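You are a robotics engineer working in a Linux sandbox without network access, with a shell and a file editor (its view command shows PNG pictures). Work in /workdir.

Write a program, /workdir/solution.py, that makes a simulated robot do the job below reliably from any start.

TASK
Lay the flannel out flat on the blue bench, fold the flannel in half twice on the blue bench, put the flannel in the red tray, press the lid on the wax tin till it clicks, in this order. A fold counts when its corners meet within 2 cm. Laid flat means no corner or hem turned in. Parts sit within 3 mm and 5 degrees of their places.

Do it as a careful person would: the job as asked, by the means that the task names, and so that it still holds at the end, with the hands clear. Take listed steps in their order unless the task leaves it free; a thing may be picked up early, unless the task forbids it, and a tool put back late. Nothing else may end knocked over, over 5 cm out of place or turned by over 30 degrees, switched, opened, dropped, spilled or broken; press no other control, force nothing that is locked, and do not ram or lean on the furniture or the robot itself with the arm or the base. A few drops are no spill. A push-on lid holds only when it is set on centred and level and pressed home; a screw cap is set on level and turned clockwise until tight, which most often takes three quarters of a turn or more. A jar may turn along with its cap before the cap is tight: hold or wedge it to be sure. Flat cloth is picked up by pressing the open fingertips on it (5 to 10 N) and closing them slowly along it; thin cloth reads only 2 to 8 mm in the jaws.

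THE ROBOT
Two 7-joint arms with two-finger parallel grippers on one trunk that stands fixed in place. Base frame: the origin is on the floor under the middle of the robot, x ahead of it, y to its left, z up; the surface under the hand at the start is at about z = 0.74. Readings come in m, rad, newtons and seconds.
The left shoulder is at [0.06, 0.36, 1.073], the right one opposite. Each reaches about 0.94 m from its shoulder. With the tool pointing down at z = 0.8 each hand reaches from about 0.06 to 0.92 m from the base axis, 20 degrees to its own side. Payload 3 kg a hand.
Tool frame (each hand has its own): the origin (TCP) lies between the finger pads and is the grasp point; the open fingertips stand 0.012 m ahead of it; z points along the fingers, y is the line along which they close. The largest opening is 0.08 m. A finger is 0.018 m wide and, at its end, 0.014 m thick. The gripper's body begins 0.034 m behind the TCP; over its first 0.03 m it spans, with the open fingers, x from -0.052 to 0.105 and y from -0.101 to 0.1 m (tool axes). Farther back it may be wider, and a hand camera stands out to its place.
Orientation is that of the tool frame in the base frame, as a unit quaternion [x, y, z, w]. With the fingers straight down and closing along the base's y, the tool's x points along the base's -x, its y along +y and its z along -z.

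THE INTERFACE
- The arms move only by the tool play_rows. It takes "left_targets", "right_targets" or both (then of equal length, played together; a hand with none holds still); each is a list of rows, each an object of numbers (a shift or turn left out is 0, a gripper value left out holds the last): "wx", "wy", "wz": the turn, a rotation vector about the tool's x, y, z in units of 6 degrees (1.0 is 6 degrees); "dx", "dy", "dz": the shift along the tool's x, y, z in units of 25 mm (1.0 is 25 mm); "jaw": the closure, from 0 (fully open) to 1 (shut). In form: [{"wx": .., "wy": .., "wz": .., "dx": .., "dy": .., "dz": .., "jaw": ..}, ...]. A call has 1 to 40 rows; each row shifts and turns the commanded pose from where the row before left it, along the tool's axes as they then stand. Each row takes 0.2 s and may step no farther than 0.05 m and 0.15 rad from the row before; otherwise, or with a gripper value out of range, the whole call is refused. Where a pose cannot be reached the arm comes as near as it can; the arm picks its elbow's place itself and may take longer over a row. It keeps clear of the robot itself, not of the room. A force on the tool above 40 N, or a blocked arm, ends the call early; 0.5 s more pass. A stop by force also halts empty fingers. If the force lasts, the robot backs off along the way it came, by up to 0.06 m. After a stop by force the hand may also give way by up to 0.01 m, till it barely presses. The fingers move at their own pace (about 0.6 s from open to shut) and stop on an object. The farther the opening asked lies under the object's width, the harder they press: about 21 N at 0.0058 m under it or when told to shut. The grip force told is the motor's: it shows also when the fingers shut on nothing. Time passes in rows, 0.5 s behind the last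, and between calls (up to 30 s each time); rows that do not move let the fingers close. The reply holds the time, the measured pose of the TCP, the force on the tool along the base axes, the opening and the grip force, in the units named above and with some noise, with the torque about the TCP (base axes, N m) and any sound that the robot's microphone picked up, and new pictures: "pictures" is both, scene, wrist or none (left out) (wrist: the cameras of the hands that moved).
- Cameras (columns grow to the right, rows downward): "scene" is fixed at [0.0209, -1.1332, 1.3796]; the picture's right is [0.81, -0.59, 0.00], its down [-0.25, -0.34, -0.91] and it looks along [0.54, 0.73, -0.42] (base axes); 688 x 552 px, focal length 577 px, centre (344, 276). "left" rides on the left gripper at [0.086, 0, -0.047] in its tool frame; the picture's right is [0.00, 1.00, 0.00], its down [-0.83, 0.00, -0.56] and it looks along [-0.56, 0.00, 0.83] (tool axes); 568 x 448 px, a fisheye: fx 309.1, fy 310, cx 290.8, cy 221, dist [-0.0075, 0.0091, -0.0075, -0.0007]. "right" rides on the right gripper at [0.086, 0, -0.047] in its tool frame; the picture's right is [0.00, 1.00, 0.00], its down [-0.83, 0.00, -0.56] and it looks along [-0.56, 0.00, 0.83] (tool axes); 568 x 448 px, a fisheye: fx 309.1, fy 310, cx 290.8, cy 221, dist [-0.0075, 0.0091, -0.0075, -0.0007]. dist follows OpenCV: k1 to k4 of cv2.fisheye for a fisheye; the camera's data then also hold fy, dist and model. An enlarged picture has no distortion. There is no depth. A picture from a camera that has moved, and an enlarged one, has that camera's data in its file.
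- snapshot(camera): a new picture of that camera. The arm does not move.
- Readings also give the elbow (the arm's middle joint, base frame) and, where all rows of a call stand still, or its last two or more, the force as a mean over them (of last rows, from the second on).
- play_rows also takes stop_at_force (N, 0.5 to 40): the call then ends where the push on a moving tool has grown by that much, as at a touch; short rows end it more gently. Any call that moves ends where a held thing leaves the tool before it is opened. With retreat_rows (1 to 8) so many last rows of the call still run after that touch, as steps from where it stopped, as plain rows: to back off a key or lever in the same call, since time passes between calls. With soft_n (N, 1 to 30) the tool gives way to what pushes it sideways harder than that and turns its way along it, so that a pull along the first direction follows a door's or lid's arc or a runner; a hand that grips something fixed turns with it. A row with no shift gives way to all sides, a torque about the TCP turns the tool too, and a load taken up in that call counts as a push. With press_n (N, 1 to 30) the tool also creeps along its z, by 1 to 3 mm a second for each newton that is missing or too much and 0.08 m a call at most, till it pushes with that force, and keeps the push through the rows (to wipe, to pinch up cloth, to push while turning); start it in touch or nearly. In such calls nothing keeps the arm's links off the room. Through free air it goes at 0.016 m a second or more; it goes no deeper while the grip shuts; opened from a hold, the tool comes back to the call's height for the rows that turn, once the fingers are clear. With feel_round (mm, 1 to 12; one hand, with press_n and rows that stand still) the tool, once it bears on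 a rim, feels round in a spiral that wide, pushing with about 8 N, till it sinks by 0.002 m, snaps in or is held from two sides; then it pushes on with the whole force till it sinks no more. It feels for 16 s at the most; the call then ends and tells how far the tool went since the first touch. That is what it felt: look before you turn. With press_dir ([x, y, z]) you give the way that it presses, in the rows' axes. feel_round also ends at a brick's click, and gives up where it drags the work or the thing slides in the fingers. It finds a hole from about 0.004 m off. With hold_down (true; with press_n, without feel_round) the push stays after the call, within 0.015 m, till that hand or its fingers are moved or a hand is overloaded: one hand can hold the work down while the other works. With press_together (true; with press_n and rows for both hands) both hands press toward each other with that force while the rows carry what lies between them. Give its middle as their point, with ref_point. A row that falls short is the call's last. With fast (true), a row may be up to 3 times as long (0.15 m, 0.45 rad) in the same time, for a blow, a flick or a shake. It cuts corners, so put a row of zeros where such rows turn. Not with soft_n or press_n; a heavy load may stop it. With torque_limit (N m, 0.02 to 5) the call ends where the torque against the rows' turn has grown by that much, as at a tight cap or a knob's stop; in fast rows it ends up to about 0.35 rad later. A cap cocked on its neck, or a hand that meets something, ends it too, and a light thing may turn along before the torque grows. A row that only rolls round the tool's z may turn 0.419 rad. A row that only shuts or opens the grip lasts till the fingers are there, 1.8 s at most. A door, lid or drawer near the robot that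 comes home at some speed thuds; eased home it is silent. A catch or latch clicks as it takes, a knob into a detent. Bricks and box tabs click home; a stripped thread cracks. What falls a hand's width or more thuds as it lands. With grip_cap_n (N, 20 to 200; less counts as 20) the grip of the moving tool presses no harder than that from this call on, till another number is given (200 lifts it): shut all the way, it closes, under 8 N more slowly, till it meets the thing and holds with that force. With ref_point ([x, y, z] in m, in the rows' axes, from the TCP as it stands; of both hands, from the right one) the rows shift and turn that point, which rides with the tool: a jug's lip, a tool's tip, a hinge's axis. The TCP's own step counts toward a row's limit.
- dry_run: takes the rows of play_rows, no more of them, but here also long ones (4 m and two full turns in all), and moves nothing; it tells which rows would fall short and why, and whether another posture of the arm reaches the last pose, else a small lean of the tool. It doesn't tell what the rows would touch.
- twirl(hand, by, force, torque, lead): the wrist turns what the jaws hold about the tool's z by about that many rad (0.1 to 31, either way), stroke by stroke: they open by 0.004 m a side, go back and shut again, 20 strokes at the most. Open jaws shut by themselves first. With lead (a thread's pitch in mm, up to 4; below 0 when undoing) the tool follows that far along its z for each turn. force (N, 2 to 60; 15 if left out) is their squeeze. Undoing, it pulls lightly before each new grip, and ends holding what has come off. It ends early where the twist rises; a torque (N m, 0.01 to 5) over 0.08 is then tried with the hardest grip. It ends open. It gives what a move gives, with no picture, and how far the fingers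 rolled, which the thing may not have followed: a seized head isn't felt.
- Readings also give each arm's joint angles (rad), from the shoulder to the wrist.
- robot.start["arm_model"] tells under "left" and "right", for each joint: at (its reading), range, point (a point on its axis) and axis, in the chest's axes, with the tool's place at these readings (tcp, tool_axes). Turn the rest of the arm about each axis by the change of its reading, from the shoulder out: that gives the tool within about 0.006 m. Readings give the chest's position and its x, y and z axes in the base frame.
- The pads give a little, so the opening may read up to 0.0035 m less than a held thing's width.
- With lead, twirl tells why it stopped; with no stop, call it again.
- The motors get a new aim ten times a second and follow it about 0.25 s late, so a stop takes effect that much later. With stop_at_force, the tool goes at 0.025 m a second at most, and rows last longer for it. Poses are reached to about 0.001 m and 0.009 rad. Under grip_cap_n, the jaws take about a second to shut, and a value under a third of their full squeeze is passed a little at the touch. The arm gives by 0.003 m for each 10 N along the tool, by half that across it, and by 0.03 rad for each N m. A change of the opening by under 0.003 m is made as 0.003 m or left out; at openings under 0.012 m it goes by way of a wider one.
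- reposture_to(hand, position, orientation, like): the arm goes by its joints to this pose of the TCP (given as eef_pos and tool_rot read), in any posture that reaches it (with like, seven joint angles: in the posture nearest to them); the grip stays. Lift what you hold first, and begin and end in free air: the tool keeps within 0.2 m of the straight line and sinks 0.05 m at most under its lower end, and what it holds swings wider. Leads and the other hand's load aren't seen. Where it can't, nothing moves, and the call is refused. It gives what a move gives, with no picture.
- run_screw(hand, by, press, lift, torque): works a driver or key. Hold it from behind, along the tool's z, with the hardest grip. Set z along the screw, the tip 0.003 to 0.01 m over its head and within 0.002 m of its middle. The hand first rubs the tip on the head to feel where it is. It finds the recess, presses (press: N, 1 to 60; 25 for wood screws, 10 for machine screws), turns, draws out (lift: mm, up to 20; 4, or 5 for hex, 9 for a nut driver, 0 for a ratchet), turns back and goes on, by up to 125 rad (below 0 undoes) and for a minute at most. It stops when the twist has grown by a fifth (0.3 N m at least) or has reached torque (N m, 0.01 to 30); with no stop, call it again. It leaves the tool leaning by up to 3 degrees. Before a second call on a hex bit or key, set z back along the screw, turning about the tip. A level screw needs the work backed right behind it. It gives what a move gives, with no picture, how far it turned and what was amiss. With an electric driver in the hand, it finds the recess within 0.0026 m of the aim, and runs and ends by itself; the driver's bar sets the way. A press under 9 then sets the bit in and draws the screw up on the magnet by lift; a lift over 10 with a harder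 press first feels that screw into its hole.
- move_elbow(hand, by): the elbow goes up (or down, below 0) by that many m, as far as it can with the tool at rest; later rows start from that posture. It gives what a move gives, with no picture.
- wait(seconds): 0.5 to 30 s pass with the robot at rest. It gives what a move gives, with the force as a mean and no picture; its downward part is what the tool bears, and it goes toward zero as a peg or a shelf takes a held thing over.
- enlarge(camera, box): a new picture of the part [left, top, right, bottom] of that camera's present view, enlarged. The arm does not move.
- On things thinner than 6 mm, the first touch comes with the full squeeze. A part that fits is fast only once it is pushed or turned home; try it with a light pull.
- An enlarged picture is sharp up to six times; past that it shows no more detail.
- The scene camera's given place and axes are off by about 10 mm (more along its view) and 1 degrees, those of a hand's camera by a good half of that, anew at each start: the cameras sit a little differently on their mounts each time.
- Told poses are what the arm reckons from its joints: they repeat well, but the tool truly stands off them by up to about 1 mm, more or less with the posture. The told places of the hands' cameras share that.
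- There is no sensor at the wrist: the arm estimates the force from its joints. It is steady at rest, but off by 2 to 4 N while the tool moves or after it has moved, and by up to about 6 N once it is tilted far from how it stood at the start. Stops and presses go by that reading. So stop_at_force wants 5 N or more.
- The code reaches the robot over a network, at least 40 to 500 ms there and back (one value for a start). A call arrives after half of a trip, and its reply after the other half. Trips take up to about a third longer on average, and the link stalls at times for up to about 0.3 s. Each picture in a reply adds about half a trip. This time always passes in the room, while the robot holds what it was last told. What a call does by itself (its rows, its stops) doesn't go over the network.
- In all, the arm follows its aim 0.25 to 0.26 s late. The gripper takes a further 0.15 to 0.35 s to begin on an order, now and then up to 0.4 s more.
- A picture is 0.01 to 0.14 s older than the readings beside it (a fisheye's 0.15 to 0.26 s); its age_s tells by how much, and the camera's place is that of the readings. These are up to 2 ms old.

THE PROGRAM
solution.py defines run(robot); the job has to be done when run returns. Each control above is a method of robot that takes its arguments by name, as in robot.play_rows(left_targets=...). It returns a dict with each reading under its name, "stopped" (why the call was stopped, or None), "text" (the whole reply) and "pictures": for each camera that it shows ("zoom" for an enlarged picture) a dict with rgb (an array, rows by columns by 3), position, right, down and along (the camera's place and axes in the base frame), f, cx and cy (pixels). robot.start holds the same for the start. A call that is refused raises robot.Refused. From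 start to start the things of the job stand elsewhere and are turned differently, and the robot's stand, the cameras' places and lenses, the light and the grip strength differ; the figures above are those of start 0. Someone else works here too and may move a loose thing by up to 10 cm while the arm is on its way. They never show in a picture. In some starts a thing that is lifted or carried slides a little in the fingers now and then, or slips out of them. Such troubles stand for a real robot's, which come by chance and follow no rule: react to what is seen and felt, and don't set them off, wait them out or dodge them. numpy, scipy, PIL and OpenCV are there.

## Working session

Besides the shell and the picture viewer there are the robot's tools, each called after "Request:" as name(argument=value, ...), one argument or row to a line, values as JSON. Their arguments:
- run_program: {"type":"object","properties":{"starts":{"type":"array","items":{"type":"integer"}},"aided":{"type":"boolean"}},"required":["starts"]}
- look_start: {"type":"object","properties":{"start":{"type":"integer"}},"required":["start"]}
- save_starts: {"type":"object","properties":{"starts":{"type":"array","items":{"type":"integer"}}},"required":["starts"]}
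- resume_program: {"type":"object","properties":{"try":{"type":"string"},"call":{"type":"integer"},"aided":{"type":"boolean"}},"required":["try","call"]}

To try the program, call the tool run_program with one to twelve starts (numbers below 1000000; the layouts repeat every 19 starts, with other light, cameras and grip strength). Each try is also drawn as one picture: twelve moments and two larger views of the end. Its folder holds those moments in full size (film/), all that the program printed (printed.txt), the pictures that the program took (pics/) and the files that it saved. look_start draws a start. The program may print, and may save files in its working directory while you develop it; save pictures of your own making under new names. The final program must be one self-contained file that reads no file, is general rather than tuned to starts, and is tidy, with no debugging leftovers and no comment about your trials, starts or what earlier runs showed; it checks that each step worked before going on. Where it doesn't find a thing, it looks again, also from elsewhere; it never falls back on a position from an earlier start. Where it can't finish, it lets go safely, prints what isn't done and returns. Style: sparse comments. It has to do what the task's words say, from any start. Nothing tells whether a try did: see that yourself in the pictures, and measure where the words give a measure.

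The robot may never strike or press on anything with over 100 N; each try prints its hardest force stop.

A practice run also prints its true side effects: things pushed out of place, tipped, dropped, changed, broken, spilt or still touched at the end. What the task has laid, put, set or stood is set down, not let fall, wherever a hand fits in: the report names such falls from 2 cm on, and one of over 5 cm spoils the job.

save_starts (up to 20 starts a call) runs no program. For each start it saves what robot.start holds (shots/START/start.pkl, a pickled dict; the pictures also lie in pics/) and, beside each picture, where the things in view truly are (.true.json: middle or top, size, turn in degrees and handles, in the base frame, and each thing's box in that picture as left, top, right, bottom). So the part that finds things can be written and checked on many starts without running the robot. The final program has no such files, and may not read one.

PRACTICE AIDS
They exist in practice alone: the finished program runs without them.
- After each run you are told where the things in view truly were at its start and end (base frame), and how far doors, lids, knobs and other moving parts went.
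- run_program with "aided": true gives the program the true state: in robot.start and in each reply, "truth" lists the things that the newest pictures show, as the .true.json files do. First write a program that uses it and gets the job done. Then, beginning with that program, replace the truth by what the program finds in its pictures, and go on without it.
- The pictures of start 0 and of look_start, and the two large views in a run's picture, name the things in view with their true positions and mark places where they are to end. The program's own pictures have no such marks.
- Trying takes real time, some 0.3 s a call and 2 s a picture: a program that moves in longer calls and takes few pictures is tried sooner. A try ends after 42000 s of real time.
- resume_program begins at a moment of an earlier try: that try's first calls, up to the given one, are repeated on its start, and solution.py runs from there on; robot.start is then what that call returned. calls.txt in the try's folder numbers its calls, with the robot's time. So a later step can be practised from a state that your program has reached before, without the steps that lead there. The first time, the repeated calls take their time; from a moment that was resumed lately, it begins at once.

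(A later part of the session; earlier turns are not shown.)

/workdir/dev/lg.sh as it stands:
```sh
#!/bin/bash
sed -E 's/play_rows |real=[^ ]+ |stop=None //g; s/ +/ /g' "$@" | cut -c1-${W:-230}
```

View /workdir/tmp/m.png

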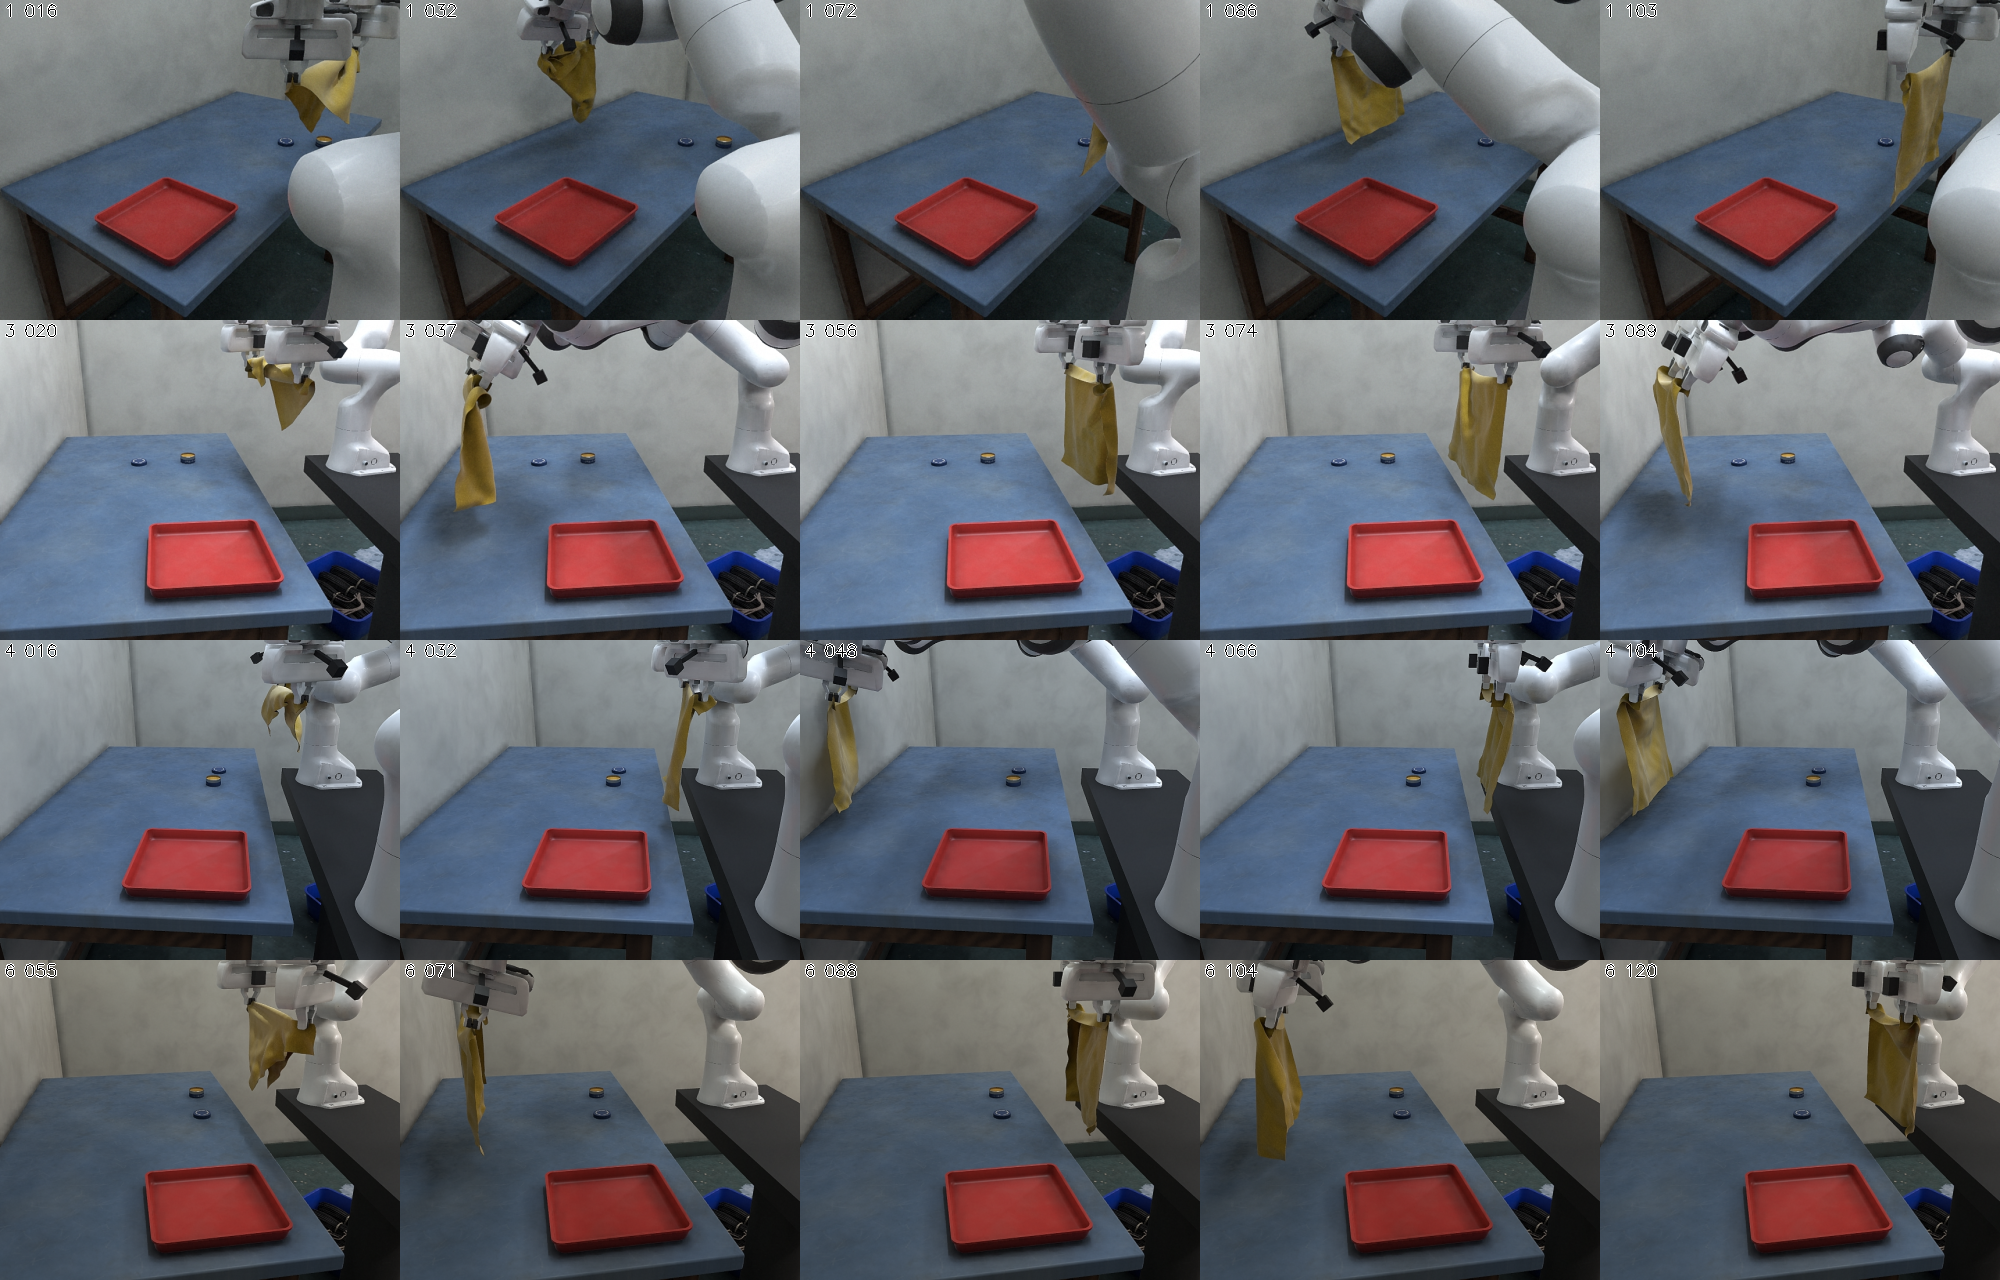

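```bash
cd /workdir; for s in 1 3 4 6; do grep -A2 "^SITE" runs/010_start$s/log.txt | grep -B1 TRUE | grep -v "^--" | sed -E 's/play_rows t=[0-9.]+ real=[0-9.]+ stop=None//; s/F\[[^]]*\]//g; s/ +/ /g' | cut -c1-170 | tail -4; done; for s in 8 9; do echo == $s; W=420 dev/lg.sh runs/010_start$s/log.txt | sed -E 's/l:\[[^]]*\] F\[[^]]*\] w[0-9.]+ g[0-9.]+//' | grep -v "TRUE\|score" | tail -n +4; done
```

```text
#66 l:[ 0.8244 0.0359 1.0887 -94.3764 23.9523] w0.0025 g36.0 r:[ 0.8246 -0.2392 1.0894 15.1957 6.0296] w0.0023 g36.9
 TRUE [[0.847, -0.286, 0.803], [0.802, 0.029, 0.805], [0.824, 0.046, 1.064], [0.816, -0.246, 1.058]] 0.15 1.094
#80 l:[ 0.3366 0.0316 1.0891 18.756 -0.0747] w0.0017 g37.1 r:[ 0.3358 -0.2489 1.0883 90.9724 -0.0803] w0.0023 g37.2
 TRUE [[0.345, -0.26, 1.063], [0.323, 0.042, 1.052], [0.316, 0.072, 0.792], [0.326, -0.257, 0.791]] 0.09 1.091
#55 l:[ 0.3604 -0.0171 1.0885 -62.93 0.0219] w0.0025 g23.1 r:[ 0.3785 -0.2918 1.0895 56.3611 -0.3104] w0.0025 g23.4
 TRUE [[0.368, 0.003, 0.79], [0.416, -0.321, 0.804], [0.348, -0.316, 1.077], [0.358, -0.001, 1.066]] 0.13 1.091
#67 l:[ 0.8428 0.0112 1.089 17.237 32.1143] w0.0029 g6.7 r:[ 0.9108 -0.1975 1.0889 20.7508 33.7701] w0.0025 g21.6
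 TRUE [[0.843, 0.017, 1.057], [0.925, -0.217, 1.052], [0.958, -0.259, 0.819], [0.87, 0.037, 0.818]] 0.15 1.102
#50 l:[ 0.2146 0.0247 1.0892 -0.6878 0.116 ] w0.0024 g32.0 r:[ 0.2147 -0.1932 1.0887 -3.322 0.1045] w0.0024 g31.8
 TRUE [[0.224, 0.072, 0.802], [0.216, -0.243, 0.801], [0.229, -0.201, 1.043], [0.231, 0.026, 1.059]] 0.17 1.092
#81 play_rows t=202.0 real=33.5 stop=stopped in row 12 (right hand): the force on the tool passed its limit at 40 N (the readings are from after the stop); the commanded 
 TRUE [[0.812, 0.084, 1.058], [0.876, -0.2, 1.063], [0.881, -0.206, 0.794], [0.858, 0.121, 0.802]] 0.15 1.097
#79 l:[ 0.8012 0.0321 1.0897 -9.2054 18.1433] w0.0026 g33.5 r:[ 0.8005 -0.1759 1.0892 91.8628 4.0521] w0.0024 g35.1
 TRUE [[0.801, 0.074, 0.792], [0.789, -0.185, 0.813], [0.8, -0.184, 1.049], [0.836, 0.014, 1.034]] 0.13 1.098
#93 l:[ 0.3065 0.0441 1.0885 3.7839 -0.0038] w0.0026 g28.1 r:[ 0.3073 -0.189 1.0884 3.8985 0.2291] w0.0026 g34.6
 TRUE [[0.321, 0.047, 1.059], [0.32, -0.196, 1.06], [0.297, -0.235, 0.806], [0.284, 0.063, 0.802]] 0.2 1.092
== 8
BENCH 0.358 (array([0.55, 0.23]), 0.0) [ 0.446 -0.374] [ 0.586 -0.394]
#3 t=11.1  r:[ 0.4191 -0.3996 0.9993 -0.344 0.1153] F[1.6, -1.3, -1.1] w0.0801 g0.0
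#4 t=15.3  r:[ 0.5866 -0.3936 0.831 131.4818 -0.2559] F[1.0, 0.6, 0.4] w0.0801 g0.0
RING [ 0.5838 -0.3918 0.0191] 5e-05
#5 t=20.7  r:[ 0.5869 -0.3935 0.8313 -48.774 0.3603] F[0.9, 0.7, 0.4] w0.0801 g0.0
RING [ 0.5848 -0.3943 0.0192] 3e-05
FOUND [array([ 0.5838, -0.3918]), array([ 0.5848, -0.3943])] [ 0.5843 -0.393 ] {'wax tin': [0.444, -0.372, 0.753], 'wax tin lid': [0.584, -0.392, 0.746]}
#6 t=21.7  r:[ 0.5832 -0.3933 0.7802 -48.7742 -0.0473] F[1.7, -0.1, 0.0] w0.0801 g0.1
#7 t=22.9  r:[ 0.5841 -0.3929 0.7551 -48.7742 -0.0473] F[0.9, -0.4, 0.9] w0.0801 g0.0
#8 t=24.6  r:[ 0.5841 -0.3929 0.7552 -48.7742 -0.0473] F[0.9, -0.5, 1.0] w0.0551 g29.4
#9 t=25.5  r:[ 0.5844 -0.3935 0.8394 -48.7742 -0.0473] F[1.0, -0.5, -0.7] w0.0551 g29.0
#10 t=27.1  r:[ 0.446 -0.3748 0.8477 -48.4137 -0.0575] F[1.1, -1.1, -0.7] w0.0551 g29.1
RING [ 0.4446 -0.3735 0.0249] 0.0001
#11 t=32.6  r:[ 0.4462 -0.3743 0.8478 131.0742 -0.1043] F[2.3, -1.0, 0.7] w0.0551 g29.0
RING [ 0.444 -0.3716 0.0248] 0.0001
FOUND [array([ 0.4446, -0.3735]), array([ 0.444 , -0.3716])] [ 0.4443 -0.3725] {'wax tin': [0.444, -0.372, 0.753], 'wax tin lid': [0.446, -0.375, 0.839]}
#12 t=34.0  r:[ 0.445 -0.373 0.7851 131.5863 -0.1045] F[1.8, 0.2, 1.0] w0.0551 g28.7
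#13 t=35.8  r:[ 0.4449 -0.3732 0.7803 131.5861 -0.0105] F[2.2, -0.1, 5.2] w0.0551 g28.6
PRESS {'press_n': 6} ['t: 35.8', 'right_tool_rot: [0.912, -0.41, -0.001, -0.002]', 'right_contact_force: [2.2, -0.1, 5.2]', 'right_mean force: [2.17, -0.39, 3.36]', 'right_ft_torque: [0.16, 0.35, 0.15]', 'right_grip_width: 0.0551', 'right_gripper_force: 28.6', "right joints allow a turn about the tool's z of: [5.236, -2.094]"] {'wax tin': ([0.444, -0.372, 0.753], 0), 'wax tin lid': ([0.445, -0.374, 0.771], 3)}
#14 t=53.5  r:[ 0.4419 -0.3738 0.7742 130.8204 0.7473] F[2.5, -2.3, 6.3] w0.0549 g28.7
PRESS {'press_n': 8, 'feel_round': 3} ['t: 53.5', 'right_tool_rot: [0.909, -0.416, 0.009, 0.004]', 'right_contact_force: [2.5, -2.3, 6.3]', 'right_mean force: [1.24, -0.22, 7.47]', 'right_ft_torque: [0.06, 0.07, 0.08]', 'right_grip_width: 0.0549', 'right_gripper_force: 28.7', "right joints allow a turn about the tool's z of: [5.236, -2.094]", 'the right tool went since the first touch: [-0.0026, -0.001, -0.0029]'] {'
#15 t=55.3  r:[ 0.4423 -0.3737 0.7741 131.4365 0.6373] F[5.6, -1.4, 9.3] w0.0549 g28.9
PRESS {'press_n': 15} ['t: 55.3', 'right_tool_rot: [0.911, -0.411, 0.007, 0.002]', 'right_contact_force: [5.6, -1.4, 9.3]', 'right_mean force: [2.4, -0.62, 15.22]', 'right_ft_torque: [0.08, 0.38, -0.07]', 'right_grip_width: 0.0549', 'right_gripper_force: 28.9', "right joints allow a turn about the tool's z of: [5.236, -2.094]"] {'wax tin': ([0.443, -0.375, 0.753], 0), 'wax tin lid': ([0.443, -0.375, 0.765], 0)}
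#16 t=57.1  r:[ 0.4418 -0.3739 0.7733 131.4841 0.7414] F[-0.5, -2.6, 27.7] w0.0549 g29.4
 TEXT heard: snap
PRESS {'press_n': 28} ['t: 57.1', 'right_tool_rot: [0.912, -0.411, 0.008, 0.002]', 'right_contact_force: [-0.5, -2.6, 27.7]', 'right_mean force: [-0.09, -2.31, 26.75]', 'right_ft_torque: [0.1, 0.3, 0.01]', 'right_grip_width: 0.0549', 'right_gripper_force: 29.4', "right joints allow a turn about the tool's z of: [5.236, -2.094]", 'heard: snap'] {'wax tin': ([0.442, -0.375, 0.753], 0), 'wax tin lid': ([0.442, -0.375, 0
#17 t=59.3  r:[ 0.4417 -0.374 0.7732 131.437 0.7418] F[0.4, -0.4, 1.0] w0.075 g0.1
#18 t=60.6  r:[ 0.4437 -0.3717 0.8324 131.3294 -0.3505] F[1.0, -0.5, -1.3] w0.075 g0.0
#19 t=62.1  r:[ 0.4441 -0.3722 0.797 131.4345 -0.0102] F[0.2, -0.6, -1.3] w0.0 g20.9
#20 t=64.3  r:[ 0.4444 -0.3728 0.7823 131.4345 -0.0102] F[-1.4, 0.7, 12.9] w0.0 g20.7
PRESS {'press_n': 10} ['t: 64.3', 'right_tool_rot: [0.911, -0.411, -0.001, -0.002]', 'right_contact_force: [-1.4, 0.7, 12.9]', 'right_mean force: [0.63, 0.15, 4.38]', 'right_ft_torque: [0.0, 0.28, 0.07]', 'right_grip_width: 0.0', 'right_gripper_force: 20.7', "right joints allow a turn about the tool's z of: [5.236, -2.094]"] {'wax tin': ([0.442, -0.375, 0.753], 0), 'wax tin lid': ([0.442, -0.375, 0.764], 0)}
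#21 t=66.5  r:[ 0.4446 -0.3727 0.7821 131.4339 0.1415] F[-5.1, -0.2, 29.9] w0.0 g20.9
PRESS {'press_n': 30} ['t: 66.5', 'right_tool_rot: [0.911, -0.411, 0.0, -0.003]', 'right_contact_force: [-5.1, -0.2, 29.9]', 'right_mean force: [-5.26, -0.22, 29.14]', 'right_ft_torque: [-0.01, 0.34, 0.08]', 'right_grip_width: 0.0', 'right_gripper_force: 20.9', "right joints allow a turn about the tool's z of: [5.236, -2.094]"] {'wax tin': ([0.442, -0.375, 0.753], 0), 'wax tin lid': ([0.442, -0.375, 0.764], 0)}
#22 t=67.9 stop=stopped in row 5 (right hand): the force on the tool passed its limit at 42 N (the readings are from after the stop); the commanded pose is now the me  r:[ 0.445 -0.3726 0.7824 131.3287 0.2933] F[0.1, 1.2, 7.0] w0.001 g0.1
PRESS ['t: 67.9', 'right_tool_rot: [0.911, -0.412, 0.001, -0.004]', 'right_contact_force: [0.1, 1.2, 7.0]', 'right_ft_torque: [-0.17, 0.07, -0.03]', 'right_grip_width: 0.001', 'right_gripper_force: 0.1', "right joints allow a turn about the tool's z of: [5.236, -2.094]", 'stops so far: 1, the hardest at 42 N', 'stopped in row 5 (right hand): the force on the tool passed its limit at 42 N (the readings are from after 
#23 t=69.3  r:[ 0.445 -0.3732 0.8392 131.3299 0.0945] F[1.4, -0.6, -1.0] w0.0 g0.0
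== 9
BENCH 0.358 (array([0.551, 0.229]), 0.0) [ 0.656 -0.534] [ 0.488 -0.336]
#3 t=12.0  r:[ 0.419 -0.3991 1.0003 -0.2294 0.115 ] F[-0.2, 0.0, 0.2] w0.08 g0.1
#4 t=16.5  r:[ 0.4886 -0.336 0.832 138.2706 -0.0408] F[0.0, 0.4, -0.3] w0.08 g0.1
RING [ 0.4897 -0.3386 0.0188] 2e-05
#5 t=22.0  r:[ 0.4884 -0.336 0.8321 -41.5815 0.2549] F[0.0, -1.4, 0.5] w0.08 g0.1
RING [ 0.4893 -0.3358 0.0187] 4e-05
FOUND [array([ 0.4897, -0.3386]), array([ 0.4893, -0.3358])] [ 0.4895 -0.3372] {'wax tin': [0.66, -0.537, 0.753], 'wax tin lid': [0.49, -0.338, 0.746]}
#6 t=23.2  r:[ 0.4895 -0.3371 0.7792 -41.9428 -0.3869] F[-0.1, -0.9, 0.0] w0.08 g0.0
#7 t=24.5  r:[ 0.4897 -0.3371 0.7554 -41.9438 -0.082 ] F[0.6, -0.1, 0.2] w0.08 g0.0
#8 t=26.2  r:[ 0.4897 -0.3371 0.7555 -41.9438 -0.082 ] F[0.6, -0.1, 0.1] w0.0548 g29.0
#9 t=27.4  r:[ 0.4882 -0.3372 0.8403 -41.4744 0.255 ] F[0.8, -0.6, 0.2] w0.0548 g28.9
#10 t=29.8  r:[ 0.6561 -0.5347 0.8468 -41.9438 -0.189 ] F[1.2, -0.2, -0.8] w0.0544 g28.0
RING [ 0.6545 -0.5306 0.0243] 0.00166
#11 t=35.4  r:[ 0.656 -0.5352 0.8466 138.0562 0.296 ] F[-0.1, -1.4, -0.8] w0.0544 g28.1
RING [ 0.6604 -0.5378 0.0243] 7e-05
FOUND [array([ 0.6545, -0.5306]), array([ 0.6604, -0.5378])] [ 0.6575 -0.5342] {'wax tin': [0.66, -0.537, 0.753], 'wax tin lid': [0.656, -0.535, 0.832]}
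#12 t=37.2 stop=stopped in row 4 (right hand): the held thing left the tool; the commanded pose is now the measured one  r:[ 0.6579 -0.5338 0.7869 138.4187 -0.2142] F[-0.8, -0.7, 2.8] w0.0288 g0.1
#13 t=39.1  r:[ 0.6583 -0.5344 0.7789 138.4185 -0.2549] F[-1.5, -2.9, 5.9] w0.0 g26.1
PRESS {'press_n': 6} ['t: 39.1', 'right_tool_rot: [0.935, -0.355, -0.002, 0.001]', 'right_contact_force: [-1.5, -2.9, 5.9]', 'right_mean force: [-1.34, -2.08, 3.11]', 'right_ft_torque: [0.13, 0.18, -0.14]', 'right_grip_width: 0.0', 'right_gripper_force: 26.1', "right joints allow a turn about the tool's z of: [5.411, -1.571]"] {'wax tin': ([0.642, -0.559, 0.753], 0), 'wax tin lid': ([0.626, -0.514, 0.759], 30)}
#14 t=56.1  r:[ 0.6581 -0.5372 0.7791 137.8012 0.0825] F[1.7, 1.1, 8.1] w0.0 g26.6
PRESS {'press_n': 8, 'feel_round': 3} ['t: 56.1', 'right_tool_rot: [0.933, -0.36, 0.0, -0.002]', 'right_contact_force: [1.7, 1.1, 8.1]', 'right_mean force: [-0.11, -1.11, 7.6]', 'right_ft_torque: [-0.38, 0.32, -0.09]', 'right_grip_width: 0.0', 'right_gripper_force: 26.6', "right joints allow a turn about the tool's z of: [5.411, -1.571]", 'the right tool went since the first touch: [-0.0001, -0.0029, 0.0001]'] {'wax 
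#15 t=58.1  r:[ 0.658 -0.5371 0.779 138.2699 -0.1225] F[0.0, 2.7, 15.4] w0.0 g26.5
PRESS {'press_n': 15} ['t: 58.1', 'right_tool_rot: [0.934, -0.356, 0.0, 0.003]', 'right_contact_force: [0.0, 2.7, 15.4]', 'right_mean force: [0.46, 2.51, 14.26]', 'right_ft_torque: [-0.35, 0.42, -0.19]', 'right_grip_width: 0.0', 'right_gripper_force: 26.5', "right joints allow a turn about the tool's z of: [5.411, -1.571]"] {'wax tin': ([0.642, -0.562, 0.753], 0), 'wax tin lid': ([0.622, -0.524, 0.76], 32)}
#16 t=60.0  r:[ 0.6581 -0.537 0.7789 138.3091 -0.3108] F[-5.4, 4.5, 28.0] w0.0 g26.4
PRESS {'press_n': 28} ['t: 60.0', 'right_tool_rot: [0.935, -0.356, -0.001, 0.005]', 'right_contact_force: [-5.4, 4.5, 28.0]', 'right_mean force: [-4.88, 4.33, 26.81]', 'right_ft_torque: [-0.4, 0.6, -0.19]', 'right_grip_width: 0.0', 'right_gripper_force: 26.4', "right joints allow a turn about the tool's z of: [5.411, -1.571]"] {'wax tin': ([0.642, -0.562, 0.753], 0), 'wax tin lid': ([0.622, -0.525, 0.76], 32)}
#17 t=62.4  r:[ 0.6588 -0.5384 0.7792 138.1612 -0.3116] F[0.7, -0.1, 0.8] w0.0752 g0.0
#18 t=63.9  r:[ 0.6547 -0.5336 0.8257 138.5245 0.0551] F[-0.2, -1.1, 0.3] w0.0752 g0.1
#19 t=65.5  r:[ 0.6576 -0.5342 0.7971 138.0566 -0.107 ] F[0.1, 0.0, -0.1] w0.0398 g0.0
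#20 t=67.7  r:[ 0.6584 -0.5337 0.779 138.0562 -0.189 ] F[-0.8, 1.6, 8.3] w0.0 g22.0
PRESS {'press_n': 10} ['t: 67.7', 'right_tool_rot: [0.934, -0.358, -0.001, 0.002]', 'right_contact_force: [-0.8, 1.6, 8.3]', 'right_mean force: [-0.11, 0.38, 3.87]', 'right_ft_torque: [-0.28, 0.11, -0.16]', 'right_grip_width: 0.0', 'right_gripper_force: 22.0', "right joints allow a turn about the tool's z of: [5.411, -1.571]"] {'wax tin': ([0.639, -0.563, 0.753], 0), 'wax tin lid': ([0.616, -0.533, 0.76], 33)}
#21 t=70.6 stop=stopped in row 8 (right hand): the force on the tool passed its limit at 40 N (the readings are from after the stop); the commanded pose is now the me  r:[ 0.6598 -0.5343 0.7787 137.9025 -0.4363] F[0.3, 0.0, 3.8] w0.0 g0.4
PRESS {'press_n': 30} ['t: 70.6', 'right_tool_rot: [0.933, -0.359, -0.001, 0.008]', 'right_contact_force: [0.3, 0.0, 3.8]', 'right_mean force: [-8.24, 2.34, 28.06]', 'right_ft_torque: [-0.23, 0.33, -0.05]', 'right_grip_width: 0.0', 'right_gripper_force: 0.4', "right joints allow a turn about the tool's z of: [5.411, -1.571]", 'stops so far: 1, the hardest at 40 N', 'stopped in row 8 (right hand): the force on the too
#22 t=72.6  r:[ 0.66 -0.5342 0.7786 137.9029 -0.3293] F[-3.8, 2.6, 15.9] w0.0002 g0.1
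PRESS ['t: 72.6', 'right_tool_rot: [0.933, -0.359, 0.0, 0.008]', 'right_contact_force: [-3.8, 2.6, 15.9]', 'right_ft_torque: [-0.3, 0.49, -0.13]', 'right_grip_width: 0.0002', 'right_gripper_force: 0.1', "right joints allow a turn about the tool's z of: [5.411, -1.571]", 'stops so far: 1, the hardest at 40 N'] {'wax tin': ([0.639, -0.564, 0.753], 0), 'wax tin lid': ([0.615, -0.533, 0.76], 32)}
#23 t=74.1  r:[ 0.6572 -0.5346 0.8336 138.4183 -0.0258] F[0.5, -0.1, -1.4] w0.0 g0.1
```

```bash
cd /workdir; ls; wc -l src/* dev/*; cat src/a_core.py
```

```text
__pycache__
dev
mont.py
pics
runs
shots
solution.py
src
start0
tmp
   256 src/a_core.py
   164 src/b_vis.py
   196 src/c_find.py
   182 src/d_plan.py
   342 src/e_job.py
     2 dev/build.sh
    84 dev/col.py
    65 dev/cor.py
    12 dev/dm.py
    19 dev/e1.py
    15 dev/e2.py
    33 dev/e3.py
    15 dev/e4.py
    36 dev/e5.py
    56 dev/ex.py
    18 dev/fake.py
    73 dev/fakebot.py
    38 dev/l1.py
    21 dev/lay.py
     2 dev/lg.sh
   107 dev/lib0.py
     0 dev/log.txt
    11 dev/m1.py
    12 dev/m2.py
    18 dev/p1.py
    23 dev/p2.py
     6 dev/show.py
    15 dev/t1.py
    24 dev/t2.py
    26 dev/t3.py
    14 dev/t4.py
    22 dev/t5.py
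    15 dev/t6.py
    10 dev/t7.py
     9 dev/tl.py
    18 dev/tv.py
    71 dev/vis.py
     6 dev/which.py
  2036 total
"""Spread a flannel, fold it twice, put it in the tray and press the lid on the wax tin."""
import cv2
import numpy as np
from scipy.ndimage import gaussian_filter1d, maximum_filter1d
from scipy.optimize import least_squares
from scipy.spatial.transform import Rotation
import time, pickle  # DBG
LOG = open('log.txt', 'a')  # DBG
def log(*a): print(*a, file=LOG, flush=True)  # DBG
np.set_printoptions(precision=4, suppress=True, linewidth=200, legacy='1.25')  # DBG

HANDS = ('left', 'right')
SIDE = {'left': 1, 'right': -1}
SHOULDER = {'left': np.array([0.06, 0.36, 1.073]), 'right': np.array([0.06, -0.36, 1.073])}

BENCH = 0.74
TOUCH = BENCH + 0.014
CLOTH = 0.33
PINCH, GATHER = 0.045, 0.021
TRAY_RIM, TRAY_FLOOR, TRAY_SIZE = 0.03, 0.004, 0.245
TIN_HEIGHT, TIN_RADIUS = 0.027, 0.026
LID_HEIGHT, LID_RADIUS, LID_RING = 0.012, 0.028, 0.019


class GiveUp(Exception):
    pass


class Mishap(Exception):
    """A step went wrong; the robot has to let go and look again."""


# ---------------------------------------------------------------- geometry

def norm(v):
    return np.linalg.norm(v, axis=-1)


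def unit(v):
    v = np.asarray(v, float)
    return v / (norm(v)[..., None] + 1e-12)


def cross(a, b):
    return a[..., 0] * b[..., 1] - a[..., 1] * b[..., 0]


def heading(degrees):
    a = np.radians(degrees)
    return np.stack([np.cos(a), np.sin(a)], -1)


def bearing(v):
    return np.degrees(np.arctan2(v[..., 1], v[..., 0]))


def wrap(angle, period=360.0):
    return (angle + period / 2) % period - period / 2


def fit_line(points):
    """Middle, direction (from first to last) and scatter of points."""
    middle = points.mean(0)
    _, s, vt = np.linalg.svd(points - middle, full_matrices=False)
    return middle, vt[0] * np.sign(vt[0] @ (points[-1] - points[0])), s[1] / np.sqrt(len(points))


def meet(a, b):
    return a[0] + a[1] * cross(b[0] - a[0], b[1]) / (cross(a[1], b[1]) + 1e-9)


def to_segment(p, a, b):
    t = np.clip(((p - a) * (b - a)).sum(-1) / (((b - a) ** 2).sum(-1) + 1e-12), 0, 1)
    return norm(p - a - t[..., None] * (b - a))


# ---------------------------------------------------------------- arms

def pose(xy, z, yaw, lean=0.0):
    """Fingers down, or leaning ahead; at yaw 0 they close along y with the camera on the robot's side."""
    return np.array([xy[0], xy[1], z, yaw, lean], float)


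def attitude(p):
    return Rotation.from_euler('YZY', [-p[4], p[3], 180], degrees=True)


def spare_reach(hand, xy, z, pointing=(0, 0, -1.0)):
    """How much farther the wrist could go from the shoulder."""
    pointing = np.asarray(pointing)
    v = np.concatenate([xy, np.full(xy.shape[:-1] + (1,), z)], -1) - 0.207 * pointing - SHOULDER[hand]
    along = v @ pointing
    return 0.715 - np.hypot(norm(v - along[..., None] * pointing) - 0.088, along)


def easy_yaw(hand, xy):
    """The yaw in the middle of the wrist's range."""
    return bearing(xy - SHOULDER[hand][:2]) - 45 * SIDE[hand]


def yaw_ok(hand, p):
    return abs(p[3] - easy_yaw(hand, p[:2])) <= 145


def leaning(hand, p):
    """The pose, leaning as far as the arm needs to reach it; less is allowed near the bench."""
    leans = np.radians(np.arange(0, np.interp(p[2], [TOUCH + 0.01, TOUCH + 0.15], [1, 41]), 2))
    spare = [min(spare_reach(hand, p[:2], p[2], (np.sin(a), 0, -np.cos(a))), 0.015) for a in leans]
    return np.r_[p[:4], np.degrees(leans[np.argmax(spare)])]


def body_gap(a, b):
    """The gap between two grippers' bodies and cameras, seen from above."""
    def boxes(p):
        x, y = -heading(p[3]), heading(p[3] + 90)
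        return [p[:2] + np.array([u * x + v * y for u in us for v in (-w, w)])
                for us, w in (((-0.052, 0.04), 0.102), ((0.0, 0.11), 0.04))]
    axes = heading(np.array([a[3], a[3] + 90, b[3], b[3] + 90])).T
    return min(np.maximum((p @ axes).min(0) - (q @ axes).max(0), (q @ axes).min(0) - (p @ axes).max(0)).max()
               for p in boxes(a) for q in boxes(b))


def arm_gap(left, right):
    """The least distance from one hand to the other arm, seen from above; below 0 where the arms cross."""
    sl, sr = (SHOULDER[h][:2] for h in HANDS)
    gap = np.minimum(to_segment(left, sr, right), to_segment(right, sl, left))
    return np.where((cross(right - sr, left - sr) > 0) | (cross(left - sl, right - sl) < 0), gap, -gap)


class Pair:
    """Two hands as one frame: middle, turn (0: the left hand lies along +y), span and each hand's yaw in it."""

    def __init__(self, middle, turn, span, yaws):
        self.middle, self.turn, self.span, self.yaws = np.array(middle[:2], float), turn, span, np.array(yaws, float)

    @classmethod
    def of(cls, left, right):
        turn = wrap(bearing(left[:2] - right[:2]) - 90)
        return cls((left[:2] + right[:2]) / 2, turn, norm(left[:2] - right[:2]), [left[3] - turn, right[3] - turn])

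    def but(self, **changes):
        return Pair(**{**vars(self), **changes})

    def slack(self):
        """How much cloth the two pinches draw from between the hands."""
        return GATHER * np.abs(np.cos(np.radians(self.yaws))).sum()

    def gap(self):
        return body_gap(*self.at(0).values())

    def toward(self, other, share):
        return Pair(**{k: v + (vars(other)[k] - v) * share for k, v in vars(self).items()})

    def at(self, z):
        return {h: pose(self.middle + SIDE[h] * self.span / 2 * heading(self.turn + 90), z, self.turn + yaw)
                for h, yaw in zip(HANDS, self.yaws)}

    def clear(self):
        left, right = self.at(0).values()
        return self.gap() > 0.01 and arm_gap(left[:2], right[:2]) > 0.128 and yaw_ok('left', left) and yaw_ok('right', right)

    def sweep(self, other, z, other_z):
        """Poses on the way to another pair."""
        turns = np.abs(other.turn - self.turn + np.r_[0, other.yaws - self.yaws])
        shifts = [norm(a[:3] - b[:3]) for a, b in zip(self.at(z).values(), other.at(other_z).values())]
        n = int(max(turns.max() / 8, max(shifts) / 0.043)) + 1
        return [self.toward(other, k / n).at(z + (other_z - z) * k / n) for k in range(1, n + 1)]


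class Arms:
    def __init__(self, robot):
        self.robot = robot
        self.state = dict(robot.start)
        self.count = 0  # DBG

    def call(self, name, **arguments):
        t = time.time()  # DBG
        reply = getattr(self.robot, name)(**arguments)
        self.state.update(reply)
        self.count += 1  # DBG
        s = self.state  # DBG
        log(f"#{self.count} {name} t={s['t']} real={time.time() - t:.1f} stop={str(reply.get('stopped'))[:150]}", *[f"{h[0]}:{self.pose(h)} F{s[h + '_contact_force']} w{s[h + '_grip_width']} g{s[h + '_gripper_force']}" for h in HANDS])  # DBG
        [log('    TRUE', o['own_corners'], o['lies_open'], o['top_z']) for o in reply.get('truth') or [] if o['name'] == 'flannel' and reply['pictures']]  # DBG
        [log('    TEXT', l[:300]) for l in reply['text'].splitlines() if any(w in l for w in ('sound', 'click', 'thud', 'heard', 'felt', 'short', 'slid'))]  # DBG
        self.truth = {**getattr(self, 'truth', {}), **{o['name']: o for o in reply.get('truth') or []}}  # DBG
        return reply

    def place(self, hand):
        return np.array(self.state[hand + '_eef_pos'], float)

    def rotation(self, hand):
        return Rotation.from_quat(self.state[hand + '_tool_rot'])

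    def width(self, hand):
        return self.state[hand + '_grip_width']

    def force(self, hand):
        return np.array(self.state[hand + '_contact_force'], float)

    def pose(self, hand):
        pointing = self.rotation(hand).apply([0, 0, 1])
        lean = np.degrees(np.arctan2(pointing[0], -pointing[2]))
        closing = (Rotation.from_euler('y', lean, degrees=True) * self.rotation(hand)).apply([0, 1, 0])
        easy = easy_yaw(hand, self.place(hand)[:2])
        return np.r_[self.place(hand), wrap(bearing(closing) - 90 - easy) + easy, lean]

    def pair(self):
        return Pair.of(*map(self.pose, HANDS))

    def height(self):
        return np.mean([self.place(h)[2] for h in HANDS])

    def rows(self, path, step=0.047, twist=8.3):
        """Rows for each hand along a list of {hand: pose}."""
        last = {h: self.pose(h) for h in path[0]}
        at = {h: (self.place(h), self.rotation(h)) for h in last}
        rows = {h: [] for h in last}
        for goal in path:
            n = max(max(norm(goal[h][:3] - last[h][:3]) / step, norm(goal[h][3:] - last[h][3:]) / twist) for h in last)
            n = max(1, int(np.ceil(n)))
            for h in last:
                for k in range(1, n + 1):
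                    p = last[h] + (goal[h] - last[h]) * k / n
                    back = at[h][1].inv()
                    shift = back.apply(p[:3] - at[h][0]) / 0.025
                    turn = (back * attitude(p)).as_rotvec(degrees=True) / 6
                    turn *= min(1, 1.425 / (norm(turn) + 1e-9))
                    rows[h].append(dict(zip(('dx', 'dy', 'dz', 'wx', 'wy', 'wz'), map(float, (*shift, *turn)))))
                    at[h] = (p[:3], at[h][1] * Rotation.from_rotvec(turn * 6, degrees=True))
            last = goal
        return rows

    def play(self, rows, pictures=None, **options):
        n = len(next(iter(rows.values())))
        for first in range(0, n, 40):
            if pictures and first + 40 >= n:
                options['pictures'] = pictures
            reply = self.call('play_rows', **{h + '_targets': r[first:first + 40] for h, r in rows.items()}, **options)
            if reply['stopped']:
                break
        return reply

    def move(self, *path, step=0.047, opening=None, rest=0, **options):
        rows = self.rows([{h: leaning(h, p) for h, p in goal.items()} for goal in path], step)
        for r in rows.values():
            r += [dict(dx=0.0) for _ in range(rest)]
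            if opening is not None:
                r[0]['jaw'] = closure(opening)
        return self.play(rows, **options)

    def jaws(self, hands, opening, **options):
        return self.play({h: [dict(jaw=closure(opening))] for h in hands}, **options)


def closure(opening):
    return float(1 - opening / 0.08)
```

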